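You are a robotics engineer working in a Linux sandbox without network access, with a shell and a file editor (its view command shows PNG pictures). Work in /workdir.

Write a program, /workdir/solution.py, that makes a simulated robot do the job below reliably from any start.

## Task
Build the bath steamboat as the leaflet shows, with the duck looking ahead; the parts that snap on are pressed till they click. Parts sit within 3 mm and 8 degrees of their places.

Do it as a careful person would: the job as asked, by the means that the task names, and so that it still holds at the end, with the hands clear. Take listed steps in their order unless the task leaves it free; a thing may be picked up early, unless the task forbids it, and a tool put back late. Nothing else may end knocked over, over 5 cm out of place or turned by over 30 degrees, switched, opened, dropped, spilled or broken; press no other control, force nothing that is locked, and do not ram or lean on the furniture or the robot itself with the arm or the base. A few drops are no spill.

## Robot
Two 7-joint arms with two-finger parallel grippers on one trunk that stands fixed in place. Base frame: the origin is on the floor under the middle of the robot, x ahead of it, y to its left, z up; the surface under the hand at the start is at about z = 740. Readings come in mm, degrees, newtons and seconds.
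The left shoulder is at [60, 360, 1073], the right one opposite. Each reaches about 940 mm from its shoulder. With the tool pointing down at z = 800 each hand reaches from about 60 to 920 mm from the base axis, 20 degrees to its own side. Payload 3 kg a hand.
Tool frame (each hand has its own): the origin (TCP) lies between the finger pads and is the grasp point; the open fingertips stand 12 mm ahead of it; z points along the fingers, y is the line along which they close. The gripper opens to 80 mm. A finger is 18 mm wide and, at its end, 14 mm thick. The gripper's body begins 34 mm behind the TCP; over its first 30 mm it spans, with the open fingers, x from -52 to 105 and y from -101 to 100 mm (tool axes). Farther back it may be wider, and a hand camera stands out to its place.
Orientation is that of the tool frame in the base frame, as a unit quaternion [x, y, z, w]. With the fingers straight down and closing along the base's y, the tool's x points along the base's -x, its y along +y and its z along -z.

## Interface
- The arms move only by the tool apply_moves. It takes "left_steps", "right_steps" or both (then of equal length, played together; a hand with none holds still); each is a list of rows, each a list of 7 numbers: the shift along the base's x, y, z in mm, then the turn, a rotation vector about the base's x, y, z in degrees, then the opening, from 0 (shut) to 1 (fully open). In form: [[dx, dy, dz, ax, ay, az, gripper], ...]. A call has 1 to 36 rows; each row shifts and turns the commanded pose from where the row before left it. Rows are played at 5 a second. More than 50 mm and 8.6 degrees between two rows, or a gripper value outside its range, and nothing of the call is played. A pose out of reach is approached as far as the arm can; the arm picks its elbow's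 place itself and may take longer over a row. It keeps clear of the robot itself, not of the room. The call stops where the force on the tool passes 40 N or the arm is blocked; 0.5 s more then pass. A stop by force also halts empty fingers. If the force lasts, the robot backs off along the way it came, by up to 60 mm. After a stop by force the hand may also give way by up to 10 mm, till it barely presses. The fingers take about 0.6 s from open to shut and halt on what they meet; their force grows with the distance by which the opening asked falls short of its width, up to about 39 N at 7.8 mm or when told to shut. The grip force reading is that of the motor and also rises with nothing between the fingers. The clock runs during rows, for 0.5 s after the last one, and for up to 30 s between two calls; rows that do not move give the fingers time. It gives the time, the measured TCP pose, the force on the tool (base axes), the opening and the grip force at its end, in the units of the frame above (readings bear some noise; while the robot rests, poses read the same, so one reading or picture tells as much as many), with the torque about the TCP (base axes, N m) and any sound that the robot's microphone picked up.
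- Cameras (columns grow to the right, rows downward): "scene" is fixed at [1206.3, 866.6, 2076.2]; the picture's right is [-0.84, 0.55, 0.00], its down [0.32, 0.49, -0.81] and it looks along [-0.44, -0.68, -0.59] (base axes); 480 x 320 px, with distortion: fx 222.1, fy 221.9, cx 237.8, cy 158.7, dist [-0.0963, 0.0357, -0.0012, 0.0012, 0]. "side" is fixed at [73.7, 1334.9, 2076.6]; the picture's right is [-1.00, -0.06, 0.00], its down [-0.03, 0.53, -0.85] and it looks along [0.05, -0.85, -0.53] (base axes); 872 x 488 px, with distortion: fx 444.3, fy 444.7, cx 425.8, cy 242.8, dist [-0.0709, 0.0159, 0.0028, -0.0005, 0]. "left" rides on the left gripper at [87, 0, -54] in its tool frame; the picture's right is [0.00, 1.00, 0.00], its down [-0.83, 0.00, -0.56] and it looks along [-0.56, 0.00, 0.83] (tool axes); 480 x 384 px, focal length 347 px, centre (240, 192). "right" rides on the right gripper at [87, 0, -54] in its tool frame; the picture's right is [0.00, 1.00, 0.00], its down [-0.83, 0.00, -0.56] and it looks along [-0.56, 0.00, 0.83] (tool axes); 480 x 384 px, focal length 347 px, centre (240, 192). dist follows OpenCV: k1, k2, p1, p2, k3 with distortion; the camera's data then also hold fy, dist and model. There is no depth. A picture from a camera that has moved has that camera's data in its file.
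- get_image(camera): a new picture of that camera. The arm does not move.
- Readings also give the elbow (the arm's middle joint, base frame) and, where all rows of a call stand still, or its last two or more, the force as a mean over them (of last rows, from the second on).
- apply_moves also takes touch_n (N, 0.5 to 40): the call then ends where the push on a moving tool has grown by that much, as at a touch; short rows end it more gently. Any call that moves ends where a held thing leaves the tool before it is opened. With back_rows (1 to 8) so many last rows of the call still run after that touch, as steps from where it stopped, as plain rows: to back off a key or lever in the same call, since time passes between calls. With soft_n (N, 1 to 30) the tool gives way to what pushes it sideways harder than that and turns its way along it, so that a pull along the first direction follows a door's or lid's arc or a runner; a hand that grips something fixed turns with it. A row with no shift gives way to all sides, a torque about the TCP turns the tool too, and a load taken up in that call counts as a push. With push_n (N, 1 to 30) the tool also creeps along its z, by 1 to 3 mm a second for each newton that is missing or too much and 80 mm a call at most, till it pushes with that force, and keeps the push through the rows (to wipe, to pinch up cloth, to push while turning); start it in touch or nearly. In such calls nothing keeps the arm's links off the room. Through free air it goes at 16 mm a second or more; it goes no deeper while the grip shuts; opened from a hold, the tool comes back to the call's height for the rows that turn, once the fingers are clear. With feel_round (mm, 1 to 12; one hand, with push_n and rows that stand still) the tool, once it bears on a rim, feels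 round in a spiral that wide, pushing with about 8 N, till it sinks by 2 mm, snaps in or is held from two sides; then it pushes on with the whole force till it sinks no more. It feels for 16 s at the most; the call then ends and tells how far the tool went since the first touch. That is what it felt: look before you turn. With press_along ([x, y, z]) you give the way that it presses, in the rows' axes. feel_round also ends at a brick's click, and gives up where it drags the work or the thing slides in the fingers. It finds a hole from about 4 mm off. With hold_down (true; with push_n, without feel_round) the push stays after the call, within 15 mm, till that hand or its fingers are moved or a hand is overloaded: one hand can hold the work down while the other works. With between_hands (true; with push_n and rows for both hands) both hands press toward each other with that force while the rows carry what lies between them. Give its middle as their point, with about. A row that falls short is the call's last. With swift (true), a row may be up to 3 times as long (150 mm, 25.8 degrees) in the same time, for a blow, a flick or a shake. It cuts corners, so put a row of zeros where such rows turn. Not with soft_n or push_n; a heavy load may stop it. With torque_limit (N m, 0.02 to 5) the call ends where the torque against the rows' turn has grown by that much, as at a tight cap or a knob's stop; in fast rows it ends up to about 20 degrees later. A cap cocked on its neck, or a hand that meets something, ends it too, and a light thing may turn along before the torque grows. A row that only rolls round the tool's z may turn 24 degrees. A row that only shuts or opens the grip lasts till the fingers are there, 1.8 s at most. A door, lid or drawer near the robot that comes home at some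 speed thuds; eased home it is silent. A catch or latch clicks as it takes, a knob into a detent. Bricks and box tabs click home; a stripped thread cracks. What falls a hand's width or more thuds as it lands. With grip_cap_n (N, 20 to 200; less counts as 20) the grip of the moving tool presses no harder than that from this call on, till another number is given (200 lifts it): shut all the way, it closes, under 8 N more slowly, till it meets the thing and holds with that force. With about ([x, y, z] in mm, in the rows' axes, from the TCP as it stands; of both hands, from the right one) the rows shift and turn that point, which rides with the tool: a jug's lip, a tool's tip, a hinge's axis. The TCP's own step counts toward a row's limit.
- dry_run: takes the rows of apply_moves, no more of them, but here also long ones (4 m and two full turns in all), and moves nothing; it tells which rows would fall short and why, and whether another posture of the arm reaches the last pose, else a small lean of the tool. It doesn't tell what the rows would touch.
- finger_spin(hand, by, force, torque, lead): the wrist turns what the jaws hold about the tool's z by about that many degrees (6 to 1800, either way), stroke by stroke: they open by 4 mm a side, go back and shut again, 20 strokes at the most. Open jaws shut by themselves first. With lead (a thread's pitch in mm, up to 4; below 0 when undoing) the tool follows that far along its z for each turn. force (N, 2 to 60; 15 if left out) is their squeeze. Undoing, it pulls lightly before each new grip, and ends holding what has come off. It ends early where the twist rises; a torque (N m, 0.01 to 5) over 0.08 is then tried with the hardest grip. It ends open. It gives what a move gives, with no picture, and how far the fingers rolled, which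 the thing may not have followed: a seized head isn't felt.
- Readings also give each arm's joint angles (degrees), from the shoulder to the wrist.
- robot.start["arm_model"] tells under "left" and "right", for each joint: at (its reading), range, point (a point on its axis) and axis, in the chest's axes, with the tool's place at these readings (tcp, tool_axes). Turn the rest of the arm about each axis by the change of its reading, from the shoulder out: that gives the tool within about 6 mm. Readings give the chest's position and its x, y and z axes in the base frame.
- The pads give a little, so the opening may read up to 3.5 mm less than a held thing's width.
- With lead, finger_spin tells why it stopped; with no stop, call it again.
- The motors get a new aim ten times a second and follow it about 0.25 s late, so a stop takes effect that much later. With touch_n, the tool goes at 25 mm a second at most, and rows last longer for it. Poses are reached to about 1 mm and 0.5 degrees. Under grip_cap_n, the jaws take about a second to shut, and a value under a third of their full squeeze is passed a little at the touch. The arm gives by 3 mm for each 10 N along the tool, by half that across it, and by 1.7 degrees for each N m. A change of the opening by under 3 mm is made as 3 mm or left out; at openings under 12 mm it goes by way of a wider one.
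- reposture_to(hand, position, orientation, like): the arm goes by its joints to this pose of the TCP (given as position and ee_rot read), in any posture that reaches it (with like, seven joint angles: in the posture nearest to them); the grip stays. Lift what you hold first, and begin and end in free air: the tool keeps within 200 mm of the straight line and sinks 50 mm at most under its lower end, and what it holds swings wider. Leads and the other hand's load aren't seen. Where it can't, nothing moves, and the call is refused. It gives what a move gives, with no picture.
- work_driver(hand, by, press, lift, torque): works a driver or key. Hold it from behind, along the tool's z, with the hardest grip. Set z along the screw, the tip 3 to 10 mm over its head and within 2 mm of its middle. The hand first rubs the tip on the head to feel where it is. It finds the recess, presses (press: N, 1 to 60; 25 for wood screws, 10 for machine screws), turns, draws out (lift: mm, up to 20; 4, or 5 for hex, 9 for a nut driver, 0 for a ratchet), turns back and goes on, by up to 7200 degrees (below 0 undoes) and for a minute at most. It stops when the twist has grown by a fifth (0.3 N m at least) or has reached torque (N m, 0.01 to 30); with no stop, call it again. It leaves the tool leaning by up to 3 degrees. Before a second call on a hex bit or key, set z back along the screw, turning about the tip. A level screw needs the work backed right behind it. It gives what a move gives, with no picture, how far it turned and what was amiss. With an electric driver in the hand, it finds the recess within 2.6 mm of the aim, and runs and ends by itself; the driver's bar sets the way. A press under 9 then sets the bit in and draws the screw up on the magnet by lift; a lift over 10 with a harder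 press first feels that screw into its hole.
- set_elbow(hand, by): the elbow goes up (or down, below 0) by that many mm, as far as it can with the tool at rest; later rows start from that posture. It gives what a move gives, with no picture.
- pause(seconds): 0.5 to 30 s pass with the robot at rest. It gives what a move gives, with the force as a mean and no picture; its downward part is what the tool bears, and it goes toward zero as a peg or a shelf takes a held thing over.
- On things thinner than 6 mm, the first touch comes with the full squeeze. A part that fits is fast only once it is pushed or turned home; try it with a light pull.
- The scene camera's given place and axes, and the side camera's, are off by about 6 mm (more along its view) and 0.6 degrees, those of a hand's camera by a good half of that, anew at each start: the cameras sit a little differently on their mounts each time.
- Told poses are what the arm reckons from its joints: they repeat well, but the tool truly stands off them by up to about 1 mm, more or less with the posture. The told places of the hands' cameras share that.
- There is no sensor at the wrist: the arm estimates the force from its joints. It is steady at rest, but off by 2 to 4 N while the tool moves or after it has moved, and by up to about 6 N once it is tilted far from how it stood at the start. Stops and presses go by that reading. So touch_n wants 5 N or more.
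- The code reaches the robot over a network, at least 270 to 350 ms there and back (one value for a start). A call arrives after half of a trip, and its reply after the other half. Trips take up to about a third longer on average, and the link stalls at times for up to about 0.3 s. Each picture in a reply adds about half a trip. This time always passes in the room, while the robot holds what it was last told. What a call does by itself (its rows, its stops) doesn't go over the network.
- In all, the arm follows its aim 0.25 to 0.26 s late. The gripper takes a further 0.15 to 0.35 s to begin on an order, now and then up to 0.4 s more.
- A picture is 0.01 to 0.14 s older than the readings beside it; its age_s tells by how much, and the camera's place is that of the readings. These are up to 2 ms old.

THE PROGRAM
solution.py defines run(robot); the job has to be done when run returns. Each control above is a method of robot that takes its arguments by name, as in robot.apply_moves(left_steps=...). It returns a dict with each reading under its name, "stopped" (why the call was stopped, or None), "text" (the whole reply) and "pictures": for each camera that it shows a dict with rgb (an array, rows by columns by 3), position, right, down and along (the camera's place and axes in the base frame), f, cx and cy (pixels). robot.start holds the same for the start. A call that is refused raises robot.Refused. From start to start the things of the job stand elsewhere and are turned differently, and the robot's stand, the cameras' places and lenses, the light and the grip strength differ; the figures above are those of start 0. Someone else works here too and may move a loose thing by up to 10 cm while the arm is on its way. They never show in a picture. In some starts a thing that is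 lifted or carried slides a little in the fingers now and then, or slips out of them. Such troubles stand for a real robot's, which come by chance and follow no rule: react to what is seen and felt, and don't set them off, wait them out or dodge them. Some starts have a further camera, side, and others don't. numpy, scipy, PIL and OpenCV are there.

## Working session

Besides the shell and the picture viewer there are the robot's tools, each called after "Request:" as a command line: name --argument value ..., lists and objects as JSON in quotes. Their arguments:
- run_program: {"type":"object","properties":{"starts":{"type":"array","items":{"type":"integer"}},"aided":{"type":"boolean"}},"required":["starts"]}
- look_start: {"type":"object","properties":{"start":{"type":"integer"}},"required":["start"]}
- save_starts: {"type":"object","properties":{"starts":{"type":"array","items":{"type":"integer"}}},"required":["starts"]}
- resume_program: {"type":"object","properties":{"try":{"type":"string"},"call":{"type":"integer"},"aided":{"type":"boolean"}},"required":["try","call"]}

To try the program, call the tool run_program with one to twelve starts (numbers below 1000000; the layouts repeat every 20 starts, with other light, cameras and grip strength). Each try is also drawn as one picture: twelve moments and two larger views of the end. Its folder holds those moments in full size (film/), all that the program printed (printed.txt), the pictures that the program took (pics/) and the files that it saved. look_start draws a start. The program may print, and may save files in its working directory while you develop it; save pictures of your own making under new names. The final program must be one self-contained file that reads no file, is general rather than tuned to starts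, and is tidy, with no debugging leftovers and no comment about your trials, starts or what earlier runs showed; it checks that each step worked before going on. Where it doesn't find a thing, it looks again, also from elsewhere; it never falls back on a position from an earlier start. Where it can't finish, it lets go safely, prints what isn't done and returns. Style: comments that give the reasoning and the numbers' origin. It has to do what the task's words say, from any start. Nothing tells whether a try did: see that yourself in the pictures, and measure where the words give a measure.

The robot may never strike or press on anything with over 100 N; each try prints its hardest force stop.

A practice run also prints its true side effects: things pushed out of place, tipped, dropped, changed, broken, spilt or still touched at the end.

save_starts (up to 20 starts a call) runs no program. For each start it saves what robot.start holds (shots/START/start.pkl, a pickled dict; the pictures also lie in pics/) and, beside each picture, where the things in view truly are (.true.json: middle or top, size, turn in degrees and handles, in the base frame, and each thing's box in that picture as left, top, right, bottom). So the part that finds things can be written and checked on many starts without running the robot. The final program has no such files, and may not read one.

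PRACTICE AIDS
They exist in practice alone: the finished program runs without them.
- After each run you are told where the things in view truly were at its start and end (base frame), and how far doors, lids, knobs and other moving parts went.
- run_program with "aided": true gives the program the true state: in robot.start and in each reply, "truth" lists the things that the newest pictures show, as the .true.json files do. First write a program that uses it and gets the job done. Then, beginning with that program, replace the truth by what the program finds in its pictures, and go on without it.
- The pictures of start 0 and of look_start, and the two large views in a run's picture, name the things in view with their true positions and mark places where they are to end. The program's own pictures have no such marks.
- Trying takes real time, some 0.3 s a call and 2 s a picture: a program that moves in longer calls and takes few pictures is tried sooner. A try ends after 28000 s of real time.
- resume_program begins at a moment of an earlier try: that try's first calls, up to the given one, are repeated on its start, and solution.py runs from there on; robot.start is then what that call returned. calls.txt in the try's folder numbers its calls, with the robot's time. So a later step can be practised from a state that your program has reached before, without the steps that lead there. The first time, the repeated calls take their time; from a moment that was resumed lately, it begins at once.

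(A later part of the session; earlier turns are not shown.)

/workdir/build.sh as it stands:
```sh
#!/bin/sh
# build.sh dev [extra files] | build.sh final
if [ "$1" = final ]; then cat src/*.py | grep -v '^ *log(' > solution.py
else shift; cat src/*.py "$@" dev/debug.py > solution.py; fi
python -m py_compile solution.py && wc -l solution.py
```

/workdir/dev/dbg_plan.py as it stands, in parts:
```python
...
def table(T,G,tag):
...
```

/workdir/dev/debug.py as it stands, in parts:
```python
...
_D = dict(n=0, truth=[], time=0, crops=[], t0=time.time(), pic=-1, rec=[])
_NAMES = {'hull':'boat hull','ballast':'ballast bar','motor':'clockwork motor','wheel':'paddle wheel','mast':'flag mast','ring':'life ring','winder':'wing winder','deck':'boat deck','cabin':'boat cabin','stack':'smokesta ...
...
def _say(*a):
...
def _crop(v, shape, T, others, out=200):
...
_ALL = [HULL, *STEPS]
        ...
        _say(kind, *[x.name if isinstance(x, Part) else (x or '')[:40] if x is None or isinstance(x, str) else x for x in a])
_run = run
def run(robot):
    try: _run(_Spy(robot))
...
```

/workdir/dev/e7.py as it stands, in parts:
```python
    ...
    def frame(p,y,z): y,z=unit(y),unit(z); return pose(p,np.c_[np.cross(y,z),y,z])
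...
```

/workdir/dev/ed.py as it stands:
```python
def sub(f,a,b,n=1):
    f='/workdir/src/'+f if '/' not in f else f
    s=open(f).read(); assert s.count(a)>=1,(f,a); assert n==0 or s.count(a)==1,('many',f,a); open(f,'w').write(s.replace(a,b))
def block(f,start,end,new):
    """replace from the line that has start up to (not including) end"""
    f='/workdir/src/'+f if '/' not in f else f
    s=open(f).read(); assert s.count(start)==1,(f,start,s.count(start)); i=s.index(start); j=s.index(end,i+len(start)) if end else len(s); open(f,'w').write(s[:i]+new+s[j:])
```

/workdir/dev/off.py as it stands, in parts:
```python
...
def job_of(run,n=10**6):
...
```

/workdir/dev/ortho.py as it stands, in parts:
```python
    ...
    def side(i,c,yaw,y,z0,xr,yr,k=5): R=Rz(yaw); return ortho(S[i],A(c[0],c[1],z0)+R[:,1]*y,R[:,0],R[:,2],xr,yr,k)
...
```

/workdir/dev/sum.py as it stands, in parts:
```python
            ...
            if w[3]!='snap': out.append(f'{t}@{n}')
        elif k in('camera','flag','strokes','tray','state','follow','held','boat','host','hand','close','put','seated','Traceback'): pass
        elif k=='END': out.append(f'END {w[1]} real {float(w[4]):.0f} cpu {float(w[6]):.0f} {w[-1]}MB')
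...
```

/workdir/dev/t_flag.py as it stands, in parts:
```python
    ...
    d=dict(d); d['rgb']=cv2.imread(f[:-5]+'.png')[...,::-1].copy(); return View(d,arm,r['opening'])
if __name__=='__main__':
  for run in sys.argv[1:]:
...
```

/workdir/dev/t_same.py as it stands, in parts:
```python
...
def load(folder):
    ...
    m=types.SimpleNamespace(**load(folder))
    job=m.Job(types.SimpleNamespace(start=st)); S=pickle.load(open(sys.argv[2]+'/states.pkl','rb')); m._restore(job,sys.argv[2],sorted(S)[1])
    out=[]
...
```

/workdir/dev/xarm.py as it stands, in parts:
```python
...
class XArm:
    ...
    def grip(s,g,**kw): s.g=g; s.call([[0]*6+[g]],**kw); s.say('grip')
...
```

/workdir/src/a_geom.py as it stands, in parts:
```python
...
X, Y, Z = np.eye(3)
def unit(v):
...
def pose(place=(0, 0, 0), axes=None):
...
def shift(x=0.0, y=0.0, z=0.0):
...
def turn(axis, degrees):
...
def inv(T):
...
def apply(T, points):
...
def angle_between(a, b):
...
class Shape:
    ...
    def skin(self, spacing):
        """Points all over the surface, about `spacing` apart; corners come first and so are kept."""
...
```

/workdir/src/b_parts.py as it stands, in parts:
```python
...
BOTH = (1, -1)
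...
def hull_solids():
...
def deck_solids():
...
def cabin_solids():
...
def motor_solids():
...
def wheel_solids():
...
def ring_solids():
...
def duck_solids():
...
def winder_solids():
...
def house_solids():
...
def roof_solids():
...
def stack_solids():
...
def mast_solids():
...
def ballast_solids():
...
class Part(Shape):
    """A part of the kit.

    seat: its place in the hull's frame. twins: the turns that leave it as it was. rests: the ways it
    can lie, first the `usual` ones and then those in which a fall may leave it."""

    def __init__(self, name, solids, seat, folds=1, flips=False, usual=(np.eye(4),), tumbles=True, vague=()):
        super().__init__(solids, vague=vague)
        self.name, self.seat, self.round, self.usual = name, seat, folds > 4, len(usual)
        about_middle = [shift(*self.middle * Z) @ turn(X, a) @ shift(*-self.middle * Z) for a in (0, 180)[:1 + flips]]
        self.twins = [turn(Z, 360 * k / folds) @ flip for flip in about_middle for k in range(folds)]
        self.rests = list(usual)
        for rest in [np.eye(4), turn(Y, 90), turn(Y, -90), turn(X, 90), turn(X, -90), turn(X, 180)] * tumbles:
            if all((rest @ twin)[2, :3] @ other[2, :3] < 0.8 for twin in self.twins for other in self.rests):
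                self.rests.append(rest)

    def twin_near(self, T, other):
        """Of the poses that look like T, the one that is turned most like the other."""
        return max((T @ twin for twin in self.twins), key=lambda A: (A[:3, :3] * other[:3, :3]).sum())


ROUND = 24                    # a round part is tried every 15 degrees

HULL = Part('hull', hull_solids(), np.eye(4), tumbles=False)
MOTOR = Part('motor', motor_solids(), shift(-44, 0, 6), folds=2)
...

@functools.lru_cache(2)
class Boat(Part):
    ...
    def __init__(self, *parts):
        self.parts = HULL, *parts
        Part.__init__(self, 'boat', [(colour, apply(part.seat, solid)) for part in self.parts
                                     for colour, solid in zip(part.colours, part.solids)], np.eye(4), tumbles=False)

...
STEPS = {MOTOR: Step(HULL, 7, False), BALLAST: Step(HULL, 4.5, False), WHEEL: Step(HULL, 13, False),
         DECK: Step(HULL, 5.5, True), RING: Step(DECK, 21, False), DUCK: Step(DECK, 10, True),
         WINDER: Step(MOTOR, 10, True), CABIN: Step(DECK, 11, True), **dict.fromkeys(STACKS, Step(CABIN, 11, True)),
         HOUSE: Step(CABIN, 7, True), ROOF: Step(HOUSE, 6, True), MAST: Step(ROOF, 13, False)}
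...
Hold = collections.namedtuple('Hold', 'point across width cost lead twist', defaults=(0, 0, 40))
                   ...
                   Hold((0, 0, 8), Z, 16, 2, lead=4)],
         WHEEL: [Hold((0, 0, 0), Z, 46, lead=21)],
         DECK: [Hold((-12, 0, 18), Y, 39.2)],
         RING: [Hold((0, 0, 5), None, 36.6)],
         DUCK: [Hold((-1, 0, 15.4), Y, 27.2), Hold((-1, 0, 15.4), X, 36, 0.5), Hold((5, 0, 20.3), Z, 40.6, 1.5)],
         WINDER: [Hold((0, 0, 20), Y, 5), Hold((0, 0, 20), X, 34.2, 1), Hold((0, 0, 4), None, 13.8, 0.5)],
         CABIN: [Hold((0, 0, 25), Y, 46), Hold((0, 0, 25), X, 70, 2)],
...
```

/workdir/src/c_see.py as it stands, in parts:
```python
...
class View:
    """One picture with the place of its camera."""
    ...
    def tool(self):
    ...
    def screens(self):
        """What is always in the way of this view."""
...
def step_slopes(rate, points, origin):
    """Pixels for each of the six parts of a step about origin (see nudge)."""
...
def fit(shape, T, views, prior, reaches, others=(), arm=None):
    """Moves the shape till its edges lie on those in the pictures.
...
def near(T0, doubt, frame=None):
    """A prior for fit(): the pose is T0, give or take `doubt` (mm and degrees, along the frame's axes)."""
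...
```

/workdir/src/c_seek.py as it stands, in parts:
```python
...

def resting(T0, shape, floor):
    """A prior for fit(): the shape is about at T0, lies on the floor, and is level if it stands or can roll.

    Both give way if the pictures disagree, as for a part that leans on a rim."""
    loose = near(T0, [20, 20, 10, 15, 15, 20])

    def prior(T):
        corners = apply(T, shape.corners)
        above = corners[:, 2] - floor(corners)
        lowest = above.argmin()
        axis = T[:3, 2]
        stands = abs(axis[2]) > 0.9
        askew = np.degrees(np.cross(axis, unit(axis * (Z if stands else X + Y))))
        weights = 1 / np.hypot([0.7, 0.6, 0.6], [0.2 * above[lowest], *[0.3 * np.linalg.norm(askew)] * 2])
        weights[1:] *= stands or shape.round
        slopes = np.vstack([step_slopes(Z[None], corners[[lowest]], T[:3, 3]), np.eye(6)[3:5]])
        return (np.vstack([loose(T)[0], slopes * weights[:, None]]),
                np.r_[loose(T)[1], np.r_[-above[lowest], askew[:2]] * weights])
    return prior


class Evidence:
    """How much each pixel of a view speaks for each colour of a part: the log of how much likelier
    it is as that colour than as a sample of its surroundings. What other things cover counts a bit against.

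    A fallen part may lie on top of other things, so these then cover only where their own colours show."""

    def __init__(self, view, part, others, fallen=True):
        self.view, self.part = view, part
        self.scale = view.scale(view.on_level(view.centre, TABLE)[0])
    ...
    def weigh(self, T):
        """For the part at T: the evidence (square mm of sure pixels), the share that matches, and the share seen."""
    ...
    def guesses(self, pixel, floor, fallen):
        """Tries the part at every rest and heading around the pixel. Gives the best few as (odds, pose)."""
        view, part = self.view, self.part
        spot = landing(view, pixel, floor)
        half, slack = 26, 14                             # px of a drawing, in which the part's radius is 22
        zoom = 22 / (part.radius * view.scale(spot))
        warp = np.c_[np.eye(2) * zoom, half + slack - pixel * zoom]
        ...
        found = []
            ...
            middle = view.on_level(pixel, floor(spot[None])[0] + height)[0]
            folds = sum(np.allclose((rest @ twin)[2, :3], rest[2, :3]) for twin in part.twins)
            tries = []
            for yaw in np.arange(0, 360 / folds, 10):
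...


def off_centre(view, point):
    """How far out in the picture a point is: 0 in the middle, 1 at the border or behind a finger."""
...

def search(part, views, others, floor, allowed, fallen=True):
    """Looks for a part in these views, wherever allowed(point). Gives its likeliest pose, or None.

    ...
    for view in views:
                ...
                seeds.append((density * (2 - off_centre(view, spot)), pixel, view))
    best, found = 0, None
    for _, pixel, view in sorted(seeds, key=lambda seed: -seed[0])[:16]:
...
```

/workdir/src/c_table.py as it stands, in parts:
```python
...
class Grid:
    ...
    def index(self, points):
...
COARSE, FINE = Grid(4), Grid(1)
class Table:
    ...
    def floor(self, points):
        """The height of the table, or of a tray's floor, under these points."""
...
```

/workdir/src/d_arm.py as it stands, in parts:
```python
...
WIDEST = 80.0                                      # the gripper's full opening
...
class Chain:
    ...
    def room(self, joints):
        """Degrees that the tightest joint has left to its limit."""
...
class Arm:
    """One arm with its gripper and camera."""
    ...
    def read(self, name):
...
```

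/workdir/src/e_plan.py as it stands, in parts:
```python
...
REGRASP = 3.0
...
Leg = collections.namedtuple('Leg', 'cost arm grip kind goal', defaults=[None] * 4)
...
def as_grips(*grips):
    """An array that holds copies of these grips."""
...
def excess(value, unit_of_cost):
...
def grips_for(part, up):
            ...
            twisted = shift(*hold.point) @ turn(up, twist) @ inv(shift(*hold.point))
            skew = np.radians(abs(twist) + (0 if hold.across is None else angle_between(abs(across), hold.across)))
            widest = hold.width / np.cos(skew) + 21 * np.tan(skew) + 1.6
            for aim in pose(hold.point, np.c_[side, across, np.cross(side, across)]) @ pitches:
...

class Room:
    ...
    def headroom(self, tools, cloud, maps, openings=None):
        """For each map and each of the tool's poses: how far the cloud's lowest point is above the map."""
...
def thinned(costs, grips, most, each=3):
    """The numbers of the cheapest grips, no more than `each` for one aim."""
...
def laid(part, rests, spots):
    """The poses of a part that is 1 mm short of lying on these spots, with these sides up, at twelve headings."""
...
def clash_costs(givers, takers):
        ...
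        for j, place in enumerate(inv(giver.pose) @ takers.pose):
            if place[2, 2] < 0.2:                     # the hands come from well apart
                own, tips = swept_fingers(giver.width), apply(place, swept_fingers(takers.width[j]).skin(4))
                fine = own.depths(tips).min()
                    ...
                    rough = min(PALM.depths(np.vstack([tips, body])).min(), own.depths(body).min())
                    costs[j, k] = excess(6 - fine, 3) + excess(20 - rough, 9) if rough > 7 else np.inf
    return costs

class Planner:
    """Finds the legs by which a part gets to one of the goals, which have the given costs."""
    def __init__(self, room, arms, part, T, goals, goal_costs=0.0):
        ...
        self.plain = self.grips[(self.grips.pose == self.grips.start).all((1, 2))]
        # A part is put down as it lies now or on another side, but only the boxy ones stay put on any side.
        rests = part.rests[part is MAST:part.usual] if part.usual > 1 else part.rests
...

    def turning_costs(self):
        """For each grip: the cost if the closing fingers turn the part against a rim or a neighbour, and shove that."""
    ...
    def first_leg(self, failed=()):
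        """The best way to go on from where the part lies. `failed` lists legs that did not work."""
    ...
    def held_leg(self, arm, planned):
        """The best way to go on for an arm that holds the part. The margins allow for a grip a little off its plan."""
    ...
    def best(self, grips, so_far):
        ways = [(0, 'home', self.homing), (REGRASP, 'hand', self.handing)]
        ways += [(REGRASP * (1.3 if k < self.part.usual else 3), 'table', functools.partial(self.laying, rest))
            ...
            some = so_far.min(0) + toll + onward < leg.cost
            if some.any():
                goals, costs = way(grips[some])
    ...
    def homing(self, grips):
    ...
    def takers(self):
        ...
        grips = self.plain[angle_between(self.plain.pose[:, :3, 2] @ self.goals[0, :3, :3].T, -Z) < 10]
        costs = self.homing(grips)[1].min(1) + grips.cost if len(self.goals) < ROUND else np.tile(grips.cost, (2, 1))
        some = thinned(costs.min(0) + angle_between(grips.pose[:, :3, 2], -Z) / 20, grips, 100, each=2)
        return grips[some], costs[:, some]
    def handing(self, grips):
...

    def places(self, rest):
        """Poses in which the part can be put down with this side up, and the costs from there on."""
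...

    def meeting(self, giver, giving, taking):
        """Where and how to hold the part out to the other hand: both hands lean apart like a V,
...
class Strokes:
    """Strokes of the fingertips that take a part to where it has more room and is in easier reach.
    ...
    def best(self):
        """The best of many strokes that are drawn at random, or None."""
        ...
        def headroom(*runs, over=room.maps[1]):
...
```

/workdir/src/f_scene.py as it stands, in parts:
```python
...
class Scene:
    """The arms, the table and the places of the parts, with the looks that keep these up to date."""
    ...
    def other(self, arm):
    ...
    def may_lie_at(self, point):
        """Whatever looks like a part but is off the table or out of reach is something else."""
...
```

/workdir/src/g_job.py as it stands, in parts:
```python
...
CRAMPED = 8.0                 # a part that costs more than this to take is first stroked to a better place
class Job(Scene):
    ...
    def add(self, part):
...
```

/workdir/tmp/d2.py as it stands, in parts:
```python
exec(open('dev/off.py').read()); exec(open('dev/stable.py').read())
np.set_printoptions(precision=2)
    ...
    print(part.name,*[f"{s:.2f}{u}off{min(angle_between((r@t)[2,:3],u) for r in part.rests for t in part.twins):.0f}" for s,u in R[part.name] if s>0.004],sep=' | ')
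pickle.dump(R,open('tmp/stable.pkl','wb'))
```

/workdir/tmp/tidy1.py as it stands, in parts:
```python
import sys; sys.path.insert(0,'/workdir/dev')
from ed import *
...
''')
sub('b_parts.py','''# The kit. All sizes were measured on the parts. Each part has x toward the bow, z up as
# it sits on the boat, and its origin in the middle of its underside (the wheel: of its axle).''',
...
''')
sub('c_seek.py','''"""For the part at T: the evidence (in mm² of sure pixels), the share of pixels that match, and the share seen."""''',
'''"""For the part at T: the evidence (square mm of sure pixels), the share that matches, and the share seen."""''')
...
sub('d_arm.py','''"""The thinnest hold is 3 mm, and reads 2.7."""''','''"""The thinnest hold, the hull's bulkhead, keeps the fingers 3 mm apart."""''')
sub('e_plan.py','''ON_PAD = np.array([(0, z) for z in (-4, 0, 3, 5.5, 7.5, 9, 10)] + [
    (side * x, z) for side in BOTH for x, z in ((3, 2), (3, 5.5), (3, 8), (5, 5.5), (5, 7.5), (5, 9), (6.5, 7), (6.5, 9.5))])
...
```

```bash
cd /workdir && mkdir -p bak/v7 && cp src/*.py bak/v7/
cat > tmp/e2.py <<'EOF'
import sys; sys.path.insert(0,'/workdir/dev')
from ed import *
block('b_parts.py','''    seat: its place in the hull's frame.''','''    def twin_near''','''    seat: its place in the hull's frame. twins: the turns that leave it as it was. rests: the ways it can
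    lie (on the faces of its convex hull that have its weight over them), first the `usual` ones and then
    those in which only a fall leaves it. ups: the side that is up, for each rest and twin."""

    def __init__(self, name, solids, seat, folds=1, flips=False, usual=(np.eye(4),), fallen=(), vague=()):
        super().__init__(solids, vague=vague)
        self.name, self.seat, self.round, self.usual = name, seat, folds > 4, len(usual)
        about_middle = [shift(*self.middle * Z) @ turn(X, a) @ shift(*-self.middle * Z) for a in (0, 180)[:1 + flips]]
        self.twins = [turn(Z, 360 * k / folds) @ flip for flip in about_middle for k in range(folds)]
        self.rests = [*usual, *fallen]
        self.ups = np.array([[(rest @ twin)[2, :3] for twin in self.twins] for rest in self.rests])

''')
block('b_parts.py','''HULL = Part('hull',''','''@functools.lru_cache(2)''','''UPRIGHT, UPSIDE_DOWN = np.eye(4), turn(X, 180)
ON_SIDE = [turn(X, 90), turn(Y, 90), turn(X, -90), turn(Y, -90)]

HULL = Part('hull', hull_solids(), np.eye(4))
MOTOR = Part('motor', motor_solids(), shift(-44, 0, 6), folds=2, fallen=[*ON_SIDE[:2], turn(Y, 127)])
BALLAST = Part('ballast', ballast_solids(), shift(29, 0, 6), folds=2, flips=True, fallen=ON_SIDE[:2])
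WHEEL = Part('wheel', wheel_solids(), shift(-106, 0, 30) @ turn(X, 90), folds=ROUND, flips=True,
             usual=[turn(X, 90)], fallen=[turn(X, 38)], vague=[1])
DECK = Part('deck', deck_solids(), shift(52, 0, 29), fallen=[turn(Y, 186)])
RING = Part('ring', ring_solids(), shift(87, 0, 39), folds=4)
DUCK = Part('duck', duck_solids(), shift(87, 0, 50), usual=[UPRIGHT, turn(X, 100), turn(X, -100)],
            fallen=[UPSIDE_DOWN, *[turn(X, 90 * side) @ turn(Z, -27 * side) for side in BOTH]])
WINDER = Part('winder', winder_solids(), shift(-44, 0, 42), folds=2, usual=[UPRIGHT, turn(X, 104)],
              fallen=[UPSIDE_DOWN, turn(Y, 59)])
CABIN = Part('cabin', cabin_solids(), shift(24, 0, 39), fallen=[*ON_SIDE, turn(Y, 175)])
STACKS = [Part('stack', stack_solids(), shift(3, 12 * side, 69), folds=ROUND, usual=[UPRIGHT, turn(X, 90)],
               fallen=[UPSIDE_DOWN]) for side in BOTH]
HOUSE = Part('wheelhouse', house_solids(), shift(42, 0, 69), folds=2, fallen=[*ON_SIDE[:2], UPSIDE_DOWN], vague=[0])
ROOF = Part('roof', roof_solids(), shift(42, 0, 91), folds=2,
            fallen=[turn(Y, 123), turn(X, 133), *ON_SIDE[:2], UPSIDE_DOWN])
MAST = Part('mast', mast_solids(), shift(42, 0, 102), usual=[UPRIGHT, turn(X, 95), turn(X, -95)], fallen=[turn(Y, 95)])


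''')
sub('b_parts.py','''zip(part.colours, part.solids)], np.eye(4), tumbles=False)''','''zip(part.colours, part.solids)], np.eye(4))''')
block('c_seek.py','''def resting(T0, shape, floor):''','''class Evidence''','''def resting(T0, part, floor):
    """A prior for fit(): the part is about at T0, and lies on the floor in one of its ways.

    The last two give way if the pictures disagree, as for a part that leans on a rim."""
    loose, ups = near(T0, [20, 20, 10, 15, 15, 20]), part.ups.reshape(-1, 3)

    def prior(T):
        corners = apply(T, part.corners)
        above = corners[:, 2] - floor(corners)
        lowest = above.argmin()
        up = ups[(ups @ T[2, :3]).argmax()]
        if part.round and abs(up[2]) < 0.9:          # it can roll to any angle
            up = up * Z + unit(T[2, :3] * (X + Y)) * np.hypot(*up[:2])
        askew = np.degrees(np.cross(T[:3, :3] @ up, Z))
        weights = 1 / np.hypot([0.7, 0.6, 0.6], [0.2 * above[lowest], *[0.3 * np.linalg.norm(askew)] * 2])
        weights[1:] *= abs(up[2]) > 0.9 or part not in (DUCK, WINDER, MAST)           # these rock on their sides
        slopes = np.vstack([step_slopes(Z[None], corners[[lowest]], T[:3, 3]), np.eye(6)[3:5]])
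        return (np.vstack([loose(T)[0], slopes * weights[:, None]]),
                np.r_[loose(T)[1], np.r_[-above[lowest], askew[:2]] * weights])
    return prior


''')
sub('c_seek.py','''            folds = sum(np.allclose((rest @ twin)[2, :3], rest[2, :3]) for twin in part.twins)
''','''            folds = np.isclose(part.ups[number] @ rest[2, :3], 1).sum()
''')
block('e_plan.py','''        # A part is put down as it lies now''','''    def turning_costs''','''        # A part is put down on the side that it lies on or on another, but only the boxy ones stay put on any side.
        boxy, self.rests = part.usual == 1, []
        for k in range(part is MAST, len(part.rests) if boxy else part.usual):
            alike = part.ups[k] @ T[2, :3]
            as_it_lies = alike.max() > 0.8 and not boxy
            self.rests.append(pose(axes=T[:3, :3]) if as_it_lies else part.rests[k] @ part.twins[alike.argmax()])
        self.places = functools.cache(self.places)

''')
block('e_plan.py','''        ways = [(0, 'home', self.homing)''','''            if some.any():''','''        # Each way has a toll, and costs so much more at the least.
        ways = [(0, 0, 'home', self.homing), (REGRASP, 1, 'hand', self.handing)]
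        ways += [(self.toll(k), 1 + 3 * REGRASP * twice, 'table', functools.partial(self.laying, k, twice))
                 for twice in (False, True) for k in range(len(self.rests))]
        leg = Leg(np.inf)
        for toll, least, kind, way in ways:
            some = so_far.min(0) + toll + max(least, REGRASP * (kind == 'table' and leg.kind == 'hand')) < leg.cost
''')
block('e_plan.py','''    def places(self, rest):''','''    def meeting(''','''    def toll(self, rest):
        return REGRASP * (1.3 if rest < self.part.usual else 3)

    def places(self, rest, twice):
        """Poses in which the part can be put down in the rest of this number, and the costs from there on.

        With `twice`, it is to be put down once more after that."""
        shoulder = min((arm.chain.shoulder for arm in self.arms), key=lambda at: np.linalg.norm(at - self.start[:3, 3]))
        # The spot where it lies is left out, so that a plan that does not come true is not made over and over.
        spots = [spot for spot in self.room.spots(shoulder) if np.linalg.norm((spot - self.start[:3, 3])[:2]) > 40]
        places = laid(self.part, [self.rests[rest]], spots)
        lying = shift(z=-1) @ places
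        taking = self.room.costs(self.arms, lying[:12:4], self.plain).min((0, 1), initial=np.inf) + self.plain.cost
        if twice:
            grips = self.plain[thinned(taking, self.plain, 200, each=2)]
            onward = np.min([self.toll(k) + self.laying(k, False, grips)[1].min(1, initial=np.inf)
                             for k in range(len(self.rests))], axis=0)
        else:
            grips = self.plain[thinned(taking, self.plain, 80)]
            onward = self.homing(grips)[1].min(1)
            if onward.min(initial=np.inf) > REGRASP:
                onward = np.minimum(onward, REGRASP + self.handing(grips)[1].min(1, initial=np.inf))
        costs = self.room.costs(self.arms, lying, grips) + (onward + grips.cost)[:, None]
        return places, costs.min((0, 2), initial=np.inf)

    def laying(self, rest, twice, grips):
        places, onward = self.places(rest, twice)
        ok = np.isfinite(onward)
        return places[ok], self.room.costs(self.arms, places[ok], grips) + onward[ok, None]

''')
EOF
python tmp/e2.py && cat > dev/t_fallen.py <<'EOF'
# planner stress test: parts fallen on any stable side near the boat. usage: t_fallen.py "names" samples [seed]
exec(open('dev/off.py').read())
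from multiprocessing import Pool
cv2.setNumThreads(1)
def log(*a,**k): pass
R=pickle.load(open('tmp/stable.pkl','rb'))
RUNS=['runs/028_start28','runs/028_start33','runs/028_start38','runs/028_start47','runs/027_start6','runs/027_start9','runs/027_start11','runs/026_start2']
ORDER=list(STEPS)
def side_up(u): return turn(np.cross(u,Z)+1e-9*X,angle_between(u,Z))
def setup(k,j,seed):
    part=ORDER[k]; rng=np.random.default_rng([k,j,seed]); run=RUNS[rng.integers(len(RUNS))]
    S=pickle.load(open(run+'/states.pkl','rb')); n=max(n for n in S if len(S[n]['built'])==k); job=job_of(run,n)
    src=apply(job.places[part],part.middle); dst=(job.places[HULL]@part.seat)[:3,3]; room=job.room(part)
    rest=side_up(R[part.name][j][1])@part.twins[rng.integers(len(part.twins))]
    while True:
        spot=src+rng.random()*(dst-src)+rng.normal(size=3)*45; spot[2]=job.table.floor(spot[None])[0]
        T=shift(z=-1)@turn(Z,0)@laid(part,[turn(Z,rng.uniform(0,360))@rest],[spot])[0]
        if job.may_lie_at(spot) and job.table.inland[COARSE.index(spot)]>30 and room.headroom(T[None],part.skin(3),[room.heights])[0][0]>-0.2: break
    job.places[part]=T; return job,part
def solve(job,part):
    out=[]; strokes=0
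    for _ in range(9):
        T=job.places[part]; goals=job.places[HULL]@part.seat@part.twins
        p=Planner(job.room(part),job.arms,part,T,goals); leg=p.first_leg()
        if not (leg.arm and p.taking<CRAMPED) and strokes<4:
            s=Strokes(job.room(part),job.arms,part,T).best()
            if s:
                T=shift(*0.8*(s.end-s.start)[:3,3])@T; c=apply(T,part.corners); job.places[part]=shift(z=(job.table.floor(c)-c[:,2]).max())@T; strokes+=1; out.append('S'); continue
        if leg.arm is None: return False,out+[f'NONE(take{p.taking:.0f})']
        out.append(f'{leg.kind[:2]}{leg.cost:.0f}')
        if leg.kind=='home': return True,out
        if leg.kind=='hand':
            try: p.meeting(leg.arm,leg.grip.pose,leg.goal.pose)
            except Trouble: return False,out+['nomeet']
            o=job.other(leg.arm); o.grip=as_grips(leg.goal)[0]
            return p.held_leg(o,leg.goal).kind=='home',out
        job.places[part]=shift(z=-1)@leg.goal; strokes=0
    return False,out+['loop']
def one(a):
    t=time.time()
    try: ok,out=solve(*setup(*a))
    except Exception: ok,out=False,[traceback.format_exc()[-300:]]
    return a,ok,' '.join(out),time.time()-t
if __name__=='__main__':
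    names=sys.argv[1].split(); N=int(sys.argv[2]); s0=int(sys.argv[3]) if len(sys.argv)>3 else 0
    jobs=[(k,j,s0+s) for k,p in enumerate(ORDER) if (p.name in names or names==['all']) and p is not STACKS[0] for j,(share,u) in enumerate(R[p.name]) if share>0.045 and not (p is RING and j==0) for s in range(N)]
    with Pool(2) as pool:
        for key,g in itertools.groupby(pool.imap(one,jobs),key=lambda r:r[0][:2]):
            g=list(g); p=ORDER[key[0]]; share,u=R[p.name][key[1]]
            print(key,p.name,f'{share:.2f}',u,f'{sum(r[1] for r in g)}/{len(g)} {np.mean([r[3] for r in g]):.0f}s |',' | '.join(('' if r[1] else f'!{r[0][2]}:')+r[2] for r in g),flush=True)
EOF
python dev/t_same.py bak/v7 runs/027_start8; export OPENBLAS_NUM_THREADS=1; timeout 500 python dev/t_fallen.py "wheelhouse" 4
```

```text
[('motor', 'home', 2.241), array([679.9, 463.9, 741.1]), ('duck', 'hand', 6.868), array([723.9, -74.7, 905.2]), array([ 638.9, -571.6,  756.5]), ('winder', 'hand', 7.905), array([ 720. , -107.6,  840.3]), array([611.8, 473.8, 749.5]), ('stack', 'table', 13.789), array([ 648.2, -530.5,  750.2]), ('mast', 'table', 13.68), array([ 676.3, -536. ,  750.4]), (-4.692, False), (-5.856, False)]
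[('motor', 'home', 2.241), array([680., 464., 741.]), ('duck', 'hand', 6.868), array([723.9, -74.7, 905.2]), array([ 638.9, -571.6,  756.5]), ('winder', 'hand', 7.905), array([ 720. , -107.6,  840.3]), array([611.8, 473.8, 749.5]), ('stack', 'table', 13.789), array([ 648.2, -530.5,  750.2]), ('mast', 'table', 13.68), array([ 676.3, -536. ,  750.4]), (-4.692, False), (-5.856, False)]
(10, 0) wheelhouse 0.37 [-1. -0.  0.] 4/4 10s | ta6 ho0 | ta9 ho0 | ta15 ta6 ho0 | ta10 ho0
(10, 1) wheelhouse 0.24 [-0.  1.  0.] 4/4 11s | ha7 | ta15 ha6 | ha6 | ta23 ta6 ho0
(10, 2) wheelhouse 0.22 [-0.  0. -1.] 4/4 3s | ha5 | ha5 | ha5 | ha5
(10, 3) wheelhouse 0.18 [0. 0. 1.] 4/4 5s | ta5 ho0 | ta4 ho0 | ho0 | ta5 ho0
```

```bash
cd /workdir && export OPENBLAS_NUM_THREADS=1 && python - <<'EOF'
import re
s=open('dev/t_fallen.py').read()
s=s.replace("""            try: p.meeting(leg.arm,leg.grip.pose,leg.goal.pose)
""","""            try: W=p.meeting(leg.arm,leg.grip.pose,leg.goal.pose); out[-1]+=f"/{angle_between(leg.grip.pose[:3,2],leg.goal.pose[:3,2]):.0f}d{W[2,3]-740:.0f}"
""")
open('dev/t_fallen.py','w').write(s)
EOF
python dev/t_fallen.py all 5 > tmp/fallen1.txt 2>&1; cat tmp/fallen1.txt
```

```text
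Still running in the background as job /tmp/bash_jobs.1000/3a7e0ef9c254 (pid 2730).
```

```bash
cd /workdir; cat tmp/fallen1.txt; ls /tmp/bash_jobs.1000/3a7e0ef9c254; pgrep -af t_fallen
```

```text
(0, 0) motor 0.42 [0. 1. 0.] 5/5 7s | ta18 ta8 ho2 | ha11/112d99 | ha13/105d103 | ha13/127d64 | ha12/120d100
(0, 1) motor 0.22 [-1. -0. -0.] 5/5 17s | ta17 ho6 | ta17 ho7 | ta11 ho2 | S ta17 ho7 | ta9 ho2
(0, 2) motor 0.21 [0. 0. 1.] 5/5 2s | ho2 | ho2 | ho2 | ho2 | ho2
(0, 3) motor 0.14 [ 0.8  0.  -0.6] 5/5 20s | S ta17 ho6 | ta18 ho6 | ta18 ho6 | ta20 ho6 | ta20 ho6
(1, 0) ballast 0.57 [ 0. -0. -1.] 5/5 1s | ho1 | ho1 | ho1 | ho1 | ho1
(1, 1) ballast 0.37 [-0.  1. -0.] 5/5 6s | ha6/112d109 | ha6/112d109 | ha9/105d109 | ha7/112d113 | ta17 ha6/112d113
(1, 2) ballast 0.06 [ 1.  0. -0.] 5/5 15s | ho17 | ta10 ho1 | ta17 ta7 ho1 | ta16 ta7 ho1 | ta7 ho1
(2, 0) wheel 0.65 [ 0.1  1.  -0. ] 5/5 1s | ho0 | ho0 | ho0 | ho0 | ho0
(2, 1) wheel 0.35 [ 0.5  0.3 -0.8] 0/5 29s | !0:NONE(takeinf) | !1:S S S S NONE(takeinf) | !2:S S NONE(takeinf) | !3:S S S S NONE(takeinf) | !4:NONE(takeinf)
(3, 0) deck 0.50 [ 0.1 -0.  -1. ] 0/5 21s | !0:NONE(takeinf) | !1:S S S S NONE(takeinf) | !2:S S S S NONE(takeinf) | !3:NONE(takeinf) | !4:S S S S NONE(takeinf)
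(3, 1) deck 0.48 [ 0. -0.  1.] 5/5 1s | ho0 | ho0 | ho0 | ho0 | ho1
(4, 1) ring 0.49 [ 0. -0.  1.] 5/5 1s | ho2 | ho1 | ho1 | ho1 | ho1
(5, 0) duck 0.29 [-0.1 -1.  -0.2] 5/5 5s | ha6/142d110 | ha7/112d110 | ta12 ha5/150d111 | ha8/127d113 | ha6/136d111
(5, 1) duck 0.23 [-0.1  1.  -0.2] 5/5 3s | ha5/150d115 | ha6/142d112 | ha7/120d114 | ha7/142d159 | ha7/142d112
(5, 2) duck 0.12 [-0.5  0.9 -0. ] 0/5 35s | !0:NONE(take2) | !1:S NONE(take2) | !2:S NONE(take2) | !3:S NONE(take2) | !4:NONE(take2)
(5, 3) duck 0.11 [-0.5 -0.9 -0. ] 0/5 52s | !0:S NONE(take2) | !1:S S S S NONE(takeinf) | !2:S S S S NONE(takeinf) | !3:S S S S NONE(take5) | !4:NONE(take2)
(5, 4) duck 0.09 [-0. -0.  1.] 5/5 1s | ho3 | ho3 | ho2 | ho1 | ho2
(5, 5) duck 0.06 [ 0.1  0.9 -0.3] 5/5 3s | ha6/135d111 | ha6/142d112 | ha7/150d108 | ha6/142d112 | ha6/128d113
(5, 6) duck 0.06 [ 0.1 -0.9 -0.3] 5/5 3s | ha6/150d113 | ha6/142d109 | ha6/142d109 | ha6/150d112 | ha7/112d111
(6, 0) winder 0.82 [-0.   1.  -0.3] 5/5 6s | ha8/128d112 | ha7/112d112 | ha5/105d71 | ha5/105d71 | ha6/98d70
(6, 1) winder 0.07 [ 0. -0. -1.] 5/5 8s | ha5/180d170 | ha5/180d170 | ha5/180d123 | ha5/180d123 | ha5/180d170
(6, 2) winder 0.06 [-0.9  0.   0.5] 5/5 7s | ta6 ho0 | ha8/83d68 | ho4 | ta6 ho0 | ho3
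(6, 3) winder 0.05 [ 0. -0.  1.] 5/5 2s | ho0 | ho1 | ho0 | ho4 | ho0
(7, 0) cabin 0.32 [-0.1  0.  -1. ] 5/5 3s | ha6/180d80 | ha6/165d172 | ha5/180d80 | ha6/180d80 | ha6/180d170
pid
stderr
stdout
waiter
```

```bash
cd /workdir; tail -n +25 tmp/fallen1.txt; pgrep -af t_fallen
```

```text
(no output)
```

```bash
cd /workdir && ps -o pid,etime,time,rss,stat -p 2733,2748,2749; free -m | head -2; kill -- -$(cat /tmp/bash_jobs.1000/3a7e0ef9c254/pid); cat > tmp/d3.py <<'EOF'
import faulthandler; faulthandler.dump_traceback_later(60,exit=True)
__name__='x'
exec(open('dev/t_fallen.py').read())
for j in (1,2):
  for s in range(5): print(one((7,j,s)),flush=True)
EOF
OPENBLAS_NUM_THREADS=1 python tmp/d3.py 2>&1 | tail -22
```

```text
  PID     ELAPSED     TIME   RSS STAT
 2733    01:08:55 00:00:00 55244 Sl
 2748       58:28 00:07:25 2394468 S
 2749       54:19 00:03:07 765544 S
               total        used        free      shared  buff/cache   available
Mem:            3984        3373         686          13          95         610
((7, 1, 0), True, 'ho0', 1.7980148792266846)
((7, 1, 1), True, 'ho2', 1.417780876159668)
((7, 1, 2), True, 'ho2', 1.4205782413482666)
((7, 1, 3), True, 'ho0', 1.6519358158111572)
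((7, 1, 4), True, 'ho1', 1.590806484222412)
((7, 2, 0), True, 'ta10 ho0', 5.038036346435547)
((7, 2, 1), True, 'ha8/150d106', 2.3891148567199707)
((7, 2, 2), True, 'ha8/150d106', 2.1575875282287598)
((7, 2, 3), True, 'ta20 ha8/150d107', 20.67141366004944)
((7, 2, 4), True, 'ha8/142d112', 2.608962059020996)
```

```bash
cd /workdir && cat > tmp/e3.py <<'EOF'
import sys; sys.path.insert(0,'/workdir/dev')
from ed import *
sub('e_plan.py','''        self.places = functools.cache(self.places)
''','''        self.known_places = {}
''')
sub('e_plan.py','''        places, onward = self.places(rest, twice)
''','''        if (rest, twice) not in self.known_places:
            self.known_places[rest, twice] = self.places(rest, twice)
        places, onward = self.known_places[rest, twice]
''')
sub('/workdir/dev/t_fallen.py',"with Pool(2) as pool","with Pool(2,maxtasksperchild=10) as pool")
EOF
python tmp/e3.py; export OPENBLAS_NUM_THREADS=1; timeout 570 python dev/t_fallen.py "cabin stack" 4
```

```text
(7, 0) cabin 0.32 [-0.1  0.  -1. ] 4/4 3s | ha6/180d80 | ha6/165d172 | ha5/180d80 | ha6/180d80
(7, 1) cabin 0.20 [0. 0. 1.] 4/4 1s | ho0 | ho2 | ho2 | ho0
(7, 2) cabin 0.17 [ 0. -1. -0.] 4/4 7s | ta10 ho0 | ha8/150d106 | ha8/150d106 | ta20 ha8/150d107
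(7, 3) cabin 0.15 [-0.  1. -0.] 4/4 11s | ta20 ha9/135d111 | ha9/135d104 | ta10 ho0 | ta20 ha8/150d113
(7, 4) cabin 0.07 [ 1.  0. -0.] 4/4 5s | ta6 ho0 | ta6 ho0 | ta6 ho0 | ta7 ho0
(7, 5) cabin 0.06 [-1.  0.  0.] 4/4 15s | S ta17 ta6 ho0 | ta6 ho0 | ta6 ho0 | ta6 ho0
(9, 0) stack 0.92 [0.2 1.  0. ] 4/4 15s | ha9/82d64 | ta8 ho0 | ta8 ha3/90d66 | ha4/90d62
(9, 1) stack 0.05 [-0.  0. -1.] 4/4 8s | ha3/180d120 | ha3/180d80 | ha3/180d114 | ha3/180d80
```

```bash
cd /workdir && cat > tmp/e4.py <<'EOF'
import sys; sys.path.insert(0,'/workdir/dev')
from ed import *
sub('e_plan.py','''            if place[2, 2] < 0.2:                     # the hands come from well apart
''','''            apart = np.degrees(np.arccos(np.clip(place[2, 2], -1, 1)))
            if 78 < apart < 168:                      # in a V, so that both hands can keep above the table
''')
sub('e_plan.py','''                    costs[j, k] = excess(6 - fine, 3) + excess(20 - rough, 9) if rough > 7 else np.inf
''','''                    if rough > 7:
                        costs[j, k] = excess(6 - fine, 3) + excess(20 - rough, 9) + excess(apart - 150, 15)
''')
sub('b_parts.py','''         WHEEL: [Hold((0, 0, 0), Z, 46, lead=21)],
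         DECK: [Hold((-12, 0, 18), Y, 39.2)],
''','''         WHEEL: [Hold((0, 0, 0), Z, 46, lead=21), *[Hold((0, 0, 38 * side), None, 6, 3) for side in BOTH]],
         DECK: [Hold((-12, 0, 18), Y, 39.2), Hold((-12, 0, 0.5), Y, 73.4, 1, twist=0)],
''')
sub('b_parts.py','''Hold((5, 0, 20.3), Z, 40.6, 1.5)],
''','''Hold((5, 0, 20.3), Z, 40.6, 1.5),
                *[Hold((-1, 0, 15.4), turn(Z, 35 * side)[:3, 0], 33.4, 2) for side in BOTH]],
''')
sub('e_plan.py','''            skew = np.radians(abs(twist) + (0 if hold.across is None else angle_between(abs(across), hold.across)))
''','''            skew = np.radians(abs(twist)) + (0 if hold.across is None else np.arccos(min(abs(across @ hold.across), 1)))
''')
block('c_seek.py','''    best, found = 0, None''',None,'''
    def fitted(view, odds, T):
        showing = [view] + [v for v in views if v is not view and off_centre(v, apply(T, part.middle)) < 0.85]
        T, edges = fit(part, T, showing, resting(T, part, floor), (3 + part.radius / 12, 4, 2.5, 1.5), others)
        amount, matched, seen = evidence[view].weigh(T)
        sound = edges[0] > 0.48 and matched > 0.5 and seen > 0.4 and allowed(apply(T, part.middle))
        return Sighting(odds * amount * edges.mean() ** 2, sound, view, odds, T)

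    found = [fitted(view, odds, T) for _, pixel, view in sorted(seeds, key=lambda seed: -seed[0])[:16]
             for odds, T in evidence[view].guesses(pixel, floor, fallen)]
    # A part that has fallen may also lean on a rim or on the boat.
    for _, _, view, odds, T in sorted(found, key=lambda sighting: -sighting.quality)[:3 * (fallen and part in STEPS)]:
        middle = shift(*apply(T, part.middle))
        found += [fitted(view, 0.6 * odds, middle @ turn(turn(Z, a)[:3, 0], 30) @ inv(middle) @ T)
                  for a in range(0, 360, 60)]
    found = [sighting for sighting in found if sighting.sound and sighting.quality > 0]
    return max(found, key=lambda sighting: sighting.quality).pose if found else None
''')
sub('c_seek.py','''def search(part''','''Sighting = collections.namedtuple('Sighting', 'quality sound view odds pose')


def search(part''')
EOF
python tmp/e4.py; cat > dev/refind.py <<'EOF'
# re-runs the search for a part on a recorded picture: refind.py RUN N name
exec(open('dev/off.py').read())
def log(*a,**k): pass
def refind(run,n,name,show=True):
    job=job_of(run,n); part=[p for p in _ALL if p.name==name and p not in job.built][0]
    v=[v for v in views_of_n(run,job,n)][0]; job.places.pop(part,None)
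    t=time.time(); T=search(part,[v],job.screens(part),job.floor,job.may_lie_at)
    if T is None: print('none',time.time()-t); return
    e=fit(part,T,[v],resting(T,part,job.floor),(1.5,),job.screens(part))[1]
    print(name,n,apply(T,part.middle),T[2,:3],'tilt',round(angle_between(T[:3,2],Z)),e*100,f'{time.time()-t:.0f}s')
    return cv2.imdecode(_crop(v,part,T,job.screens(part)),1)
def views_of_n(run,job,n):
    for f in sorted(glob.glob(run+'/pics/*.png'),key=lambda f:abs(int(os.path.basename(f).split('_')[0])-n-1))[:1]:
        side=os.path.basename(f)[:-4].split('_')[1]
        d=json.load(open(f[:-4]+'.json')); d['rgb']=cv2.imread(f)[...,::-1].copy()
        yield View(d,job.arms[side=='right'],80)
if __name__=='__main__':
    ims=[refind(sys.argv[1],int(a.split(':')[0]),a.split(':')[1]) for a in sys.argv[2:]]
    cv2.imwrite('tmp/v.png',np.hstack([i for i in ims if i is not None])[...,::-1])
EOF
export OPENBLAS_NUM_THREADS=1; python dev/refind.py runs/028_start29 67:motor 69:motor 78:motor 438:stack 489:wheelhouse 531:wheelhouse;  timeout 500 python dev/t_fallen.py "wheel deck" 4
```

```text
motor 67 [711.6 190.4 768. ] [-0.  0.  1.] tilt 1 [66.7] 1s
motor 69 [711.6 190.4 768. ] [-0.  0.  1.] tilt 1 [66.7] 1s
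none 0.9328138828277588
none 0.7663118839263916
none 0.03607296943664551
wheelhouse 531 [ 742.8 -335.5  759.2] [-0.  0.  1.] tilt 0 [64.2] 1s
(2, 0) wheel 0.65 [ 0.1  1.  -0. ] 4/4 3s | ho0 | ho0 | ho0 | ho0
(2, 1) wheel 0.35 [ 0.5  0.3 -0.8] 2/4 9s | ha7/105d97 | ha7/105d99 | !2:ha10/89d77 | !3:ha10/83d78
(3, 0) deck 0.50 [ 0.1 -0.  -1. ] 4/4 2s | ha8/150d132 | ha8/150d130 | ha8/150d132 | ha8/150d132
(3, 1) deck 0.48 [ 0. -0.  1.] 4/4 1s | ho0 | ho0 | ho0 | ho0
```

```bash
cd /workdir && cat > tmp/e5.py <<'EOF'
import sys; sys.path.insert(0,'/workdir/dev')
from ed import *
sub('e_plan.py','''        costs = self.homing(grips)[1].min(1) + grips.cost if len(self.goals) < ROUND else np.tile(grips.cost, (2, 1))
''','''        any_heading = self.part in STACKS                    # so that one of them is sure to suit
        costs = grips.cost + (np.zeros((2, 1)) if any_heading else self.homing(grips)[1].min(1))
''')
sub('/workdir/dev/debug.py','''_run = run
''','''_seek = Scene.seek
def _seek_logged(s, part, views, fallen=True):
    others = s.screens(part); ok = _seek(s, part, views, fallen)
    if fallen and len(views) == 1 and part is not HULL:
        v = views[0]; _D.setdefault('seeks', []).append(dict(n=_D['n'], part=_ALL.index(part), png=cv2.imencode('.png', v.rgb)[1], told=v.told, f=v.f, centre=v.centre, opening=v.opening, side=v.arm.side, truth=_D['truth'], T=s.places.get(part) if ok else None,
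            trays=[T for _, T in s.table.trays], places={_ALL.index(p): T for p, T in s.places.items() if p is not part}, built=[_ALL.index(p) for p in s.built]))
        pickle.dump(_D['seeks'], open('seeks.pkl', 'wb'))
        if ok: log('sought', part, s.places[part], s.places[part], fit(part, s.places[part], views, near(s.places[part], [.01] * 6), (1.5,), others)[1], 0, view=v, others=others)
        else: _say('unseen', part.name, [(t['centre'], t['tilt']) for t in _D['truth'] if t['name'] == _NAMES[part.name]])
    return ok
Scene.seek = _seek_logged
_run = run
''')
sub('/workdir/dev/sum.py',"'camera','flag',","'camera','sought','flag',")
EOF
python tmp/e5.py; cat > dev/drop.py <<'EOF'


# ---- development only: lets go of each part once in mid-flight, to exercise the recovery ----
_dropped, _dice, _play, _travel = set(), np.random.default_rng(), Arm.play, Scene.travel
def _travel_flagged(s, arm, goal):
    arm.flying = True
    try: return _travel(s, arm, goal)
    finally: arm.flying = False
def _play_dropping(arm, way, rest=0, **options):
    if getattr(arm, 'flying', 0) and arm.part and arm.part is not HULL and arm.part not in _dropped and len(way) > 6 and _dice.random() < 0.7:
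        _dropped.add(arm.part); k = int(_dice.integers(2, len(way)))
        _play(arm, way[:k]); part = arm.part; arm.part = None
        log('DROP', part, arm.tool[:3, 3]); arm.opening = WIDEST; _play(arm, way[k:k + 2], rest=2); arm.part = part
        arm.opening = 0; return _play(arm, [], rest=1)
    return _play(arm, way, rest, **options)
Arm.play, Scene.travel = _play_dropping, _travel_flagged
EOF
export OPENBLAS_NUM_THREADS=1; timeout 570 python dev/t_fallen.py "wheel duck" 3
```

```text
(2, 0) wheel 0.65 [ 0.1  1.  -0. ] 3/3 4s | ho0 | ho0 | ho0
(2, 1) wheel 0.35 [ 0.5  0.3 -0.8] 3/3 4s | ha7/105d98 | ha7/105d98 | ha10/90d59
(5, 0) duck 0.29 [-0.1 -1.  -0.2] 3/3 7s | ha6/142d110 | ha7/112d110 | ta12 ha5/150d111
(5, 1) duck 0.23 [-0.1  1.  -0.2] 3/3 4s | ha5/150d115 | ha6/142d112 | ha7/120d114
(5, 2) duck 0.12 [-0.5  0.9 -0. ] 3/3 31s | ta14 ta8 ho0 | S ho29 | ta14 ta8 ho0
(5, 3) duck 0.11 [-0.5 -0.9 -0. ] 3/3 27s | ta14 ta8 ho0 | S ta16 ho0 | ta9 ho0
(5, 4) duck 0.09 [-0. -0.  1.] 3/3 1s | ho3 | ho3 | ho2
(5, 5) duck 0.06 [ 0.1  0.9 -0.3] 3/3 4s | ha6/135d111 | ha6/142d112 | ha7/150d108
(5, 6) duck 0.06 [ 0.1 -0.9 -0.3] 3/3 4s | ha6/150d113 | ha6/142d109 | ha6/142d109
```

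```bash
cd /workdir && export OPENBLAS_NUM_THREADS=1; python dev/t_fallen.py "roof mast wheelhouse winder" 4 > tmp/fallen2.txt 2>&1; cat tmp/fallen2.txt
```

```text
(6, 0) winder 0.82 [-0.   1.  -0.3] 4/4 5s | ha8/128d112 | ha7/112d112 | ha5/105d71 | ha5/105d71
(6, 1) winder 0.07 [ 0. -0. -1.] 4/4 4s | ha5/157d170 | ha5/158d114 | ha6/150d117 | ha6/158d119
(6, 2) winder 0.06 [-0.9  0.   0.5] 4/4 7s | ta6 ho0 | ha8/83d68 | ho4 | ta6 ho0
(6, 3) winder 0.05 [ 0. -0.  1.] 4/4 2s | ho0 | ho1 | ho0 | ho4
(10, 0) wheelhouse 0.37 [-1. -0.  0.] 4/4 9s | ta6 ho0 | ta9 ho0 | ta15 ta6 ho0 | ta10 ho0
(10, 1) wheelhouse 0.24 [-0.  1.  0.] 4/4 11s | ha7/128d108 | ta15 ha6/142d106 | ha6/135d115 | ta23 ta6 ho0
(10, 2) wheelhouse 0.22 [-0.  0. -1.] 4/4 3s | ha5/157d172 | ha5/157d172 | ha6/157d117 | ha5/157d172
(10, 3) wheelhouse 0.18 [0. 0. 1.] 4/4 5s | ta5 ho0 | ta4 ho0 | ho0 | ta5 ho0
(11, 0) roof 0.44 [0. 0. 1.] 4/4 2s | ho1 | ho1 | ho1 | ho1
(11, 1) roof 0.22 [-0.8 -0.  -0.5] 4/4 6s | ha4/128d113 | ha5/128d116 | ha9/105d110 | ha5/127d114
(11, 2) roof 0.16 [-0.   0.7 -0.7] 4/4 8s | ha4/135d113 | ha4/135d110 | ha7/112d104 | ha4/135d114
(11, 3) roof 0.08 [-0.  0. -1.] 4/4 8s | ha4/150d169 | ha4/150d170 | ha4/150d170 | ha4/150d112
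(11, 4) roof 0.05 [-1. -0. -0.] 4/4 12s | ha5/105d106 | ho13 | ha6/120d108 | ho21
(12, 0) mast 0.44 [ 0.1 -1.  -0.1] 4/4 10s | ha4/105d58 | ha4/98d56 | ha5/98d62 | ha4/98d56
(12, 1) mast 0.41 [ 0.1  1.  -0.1] 4/4 18s | ta12 ha4/105d58 | S S S ha11/87d48 | ha4/105d93 | ha4/105d93
(12, 2) mast 0.05 [-1.   0.2 -0.1] 4/4 18s | S ha4/90d60 | ha4/105d58 | ha4/90d53 | S ho15
```

```bash
cd /workdir && ./build.sh dev dev/drop.py
```

```text
2510 solution.py
```

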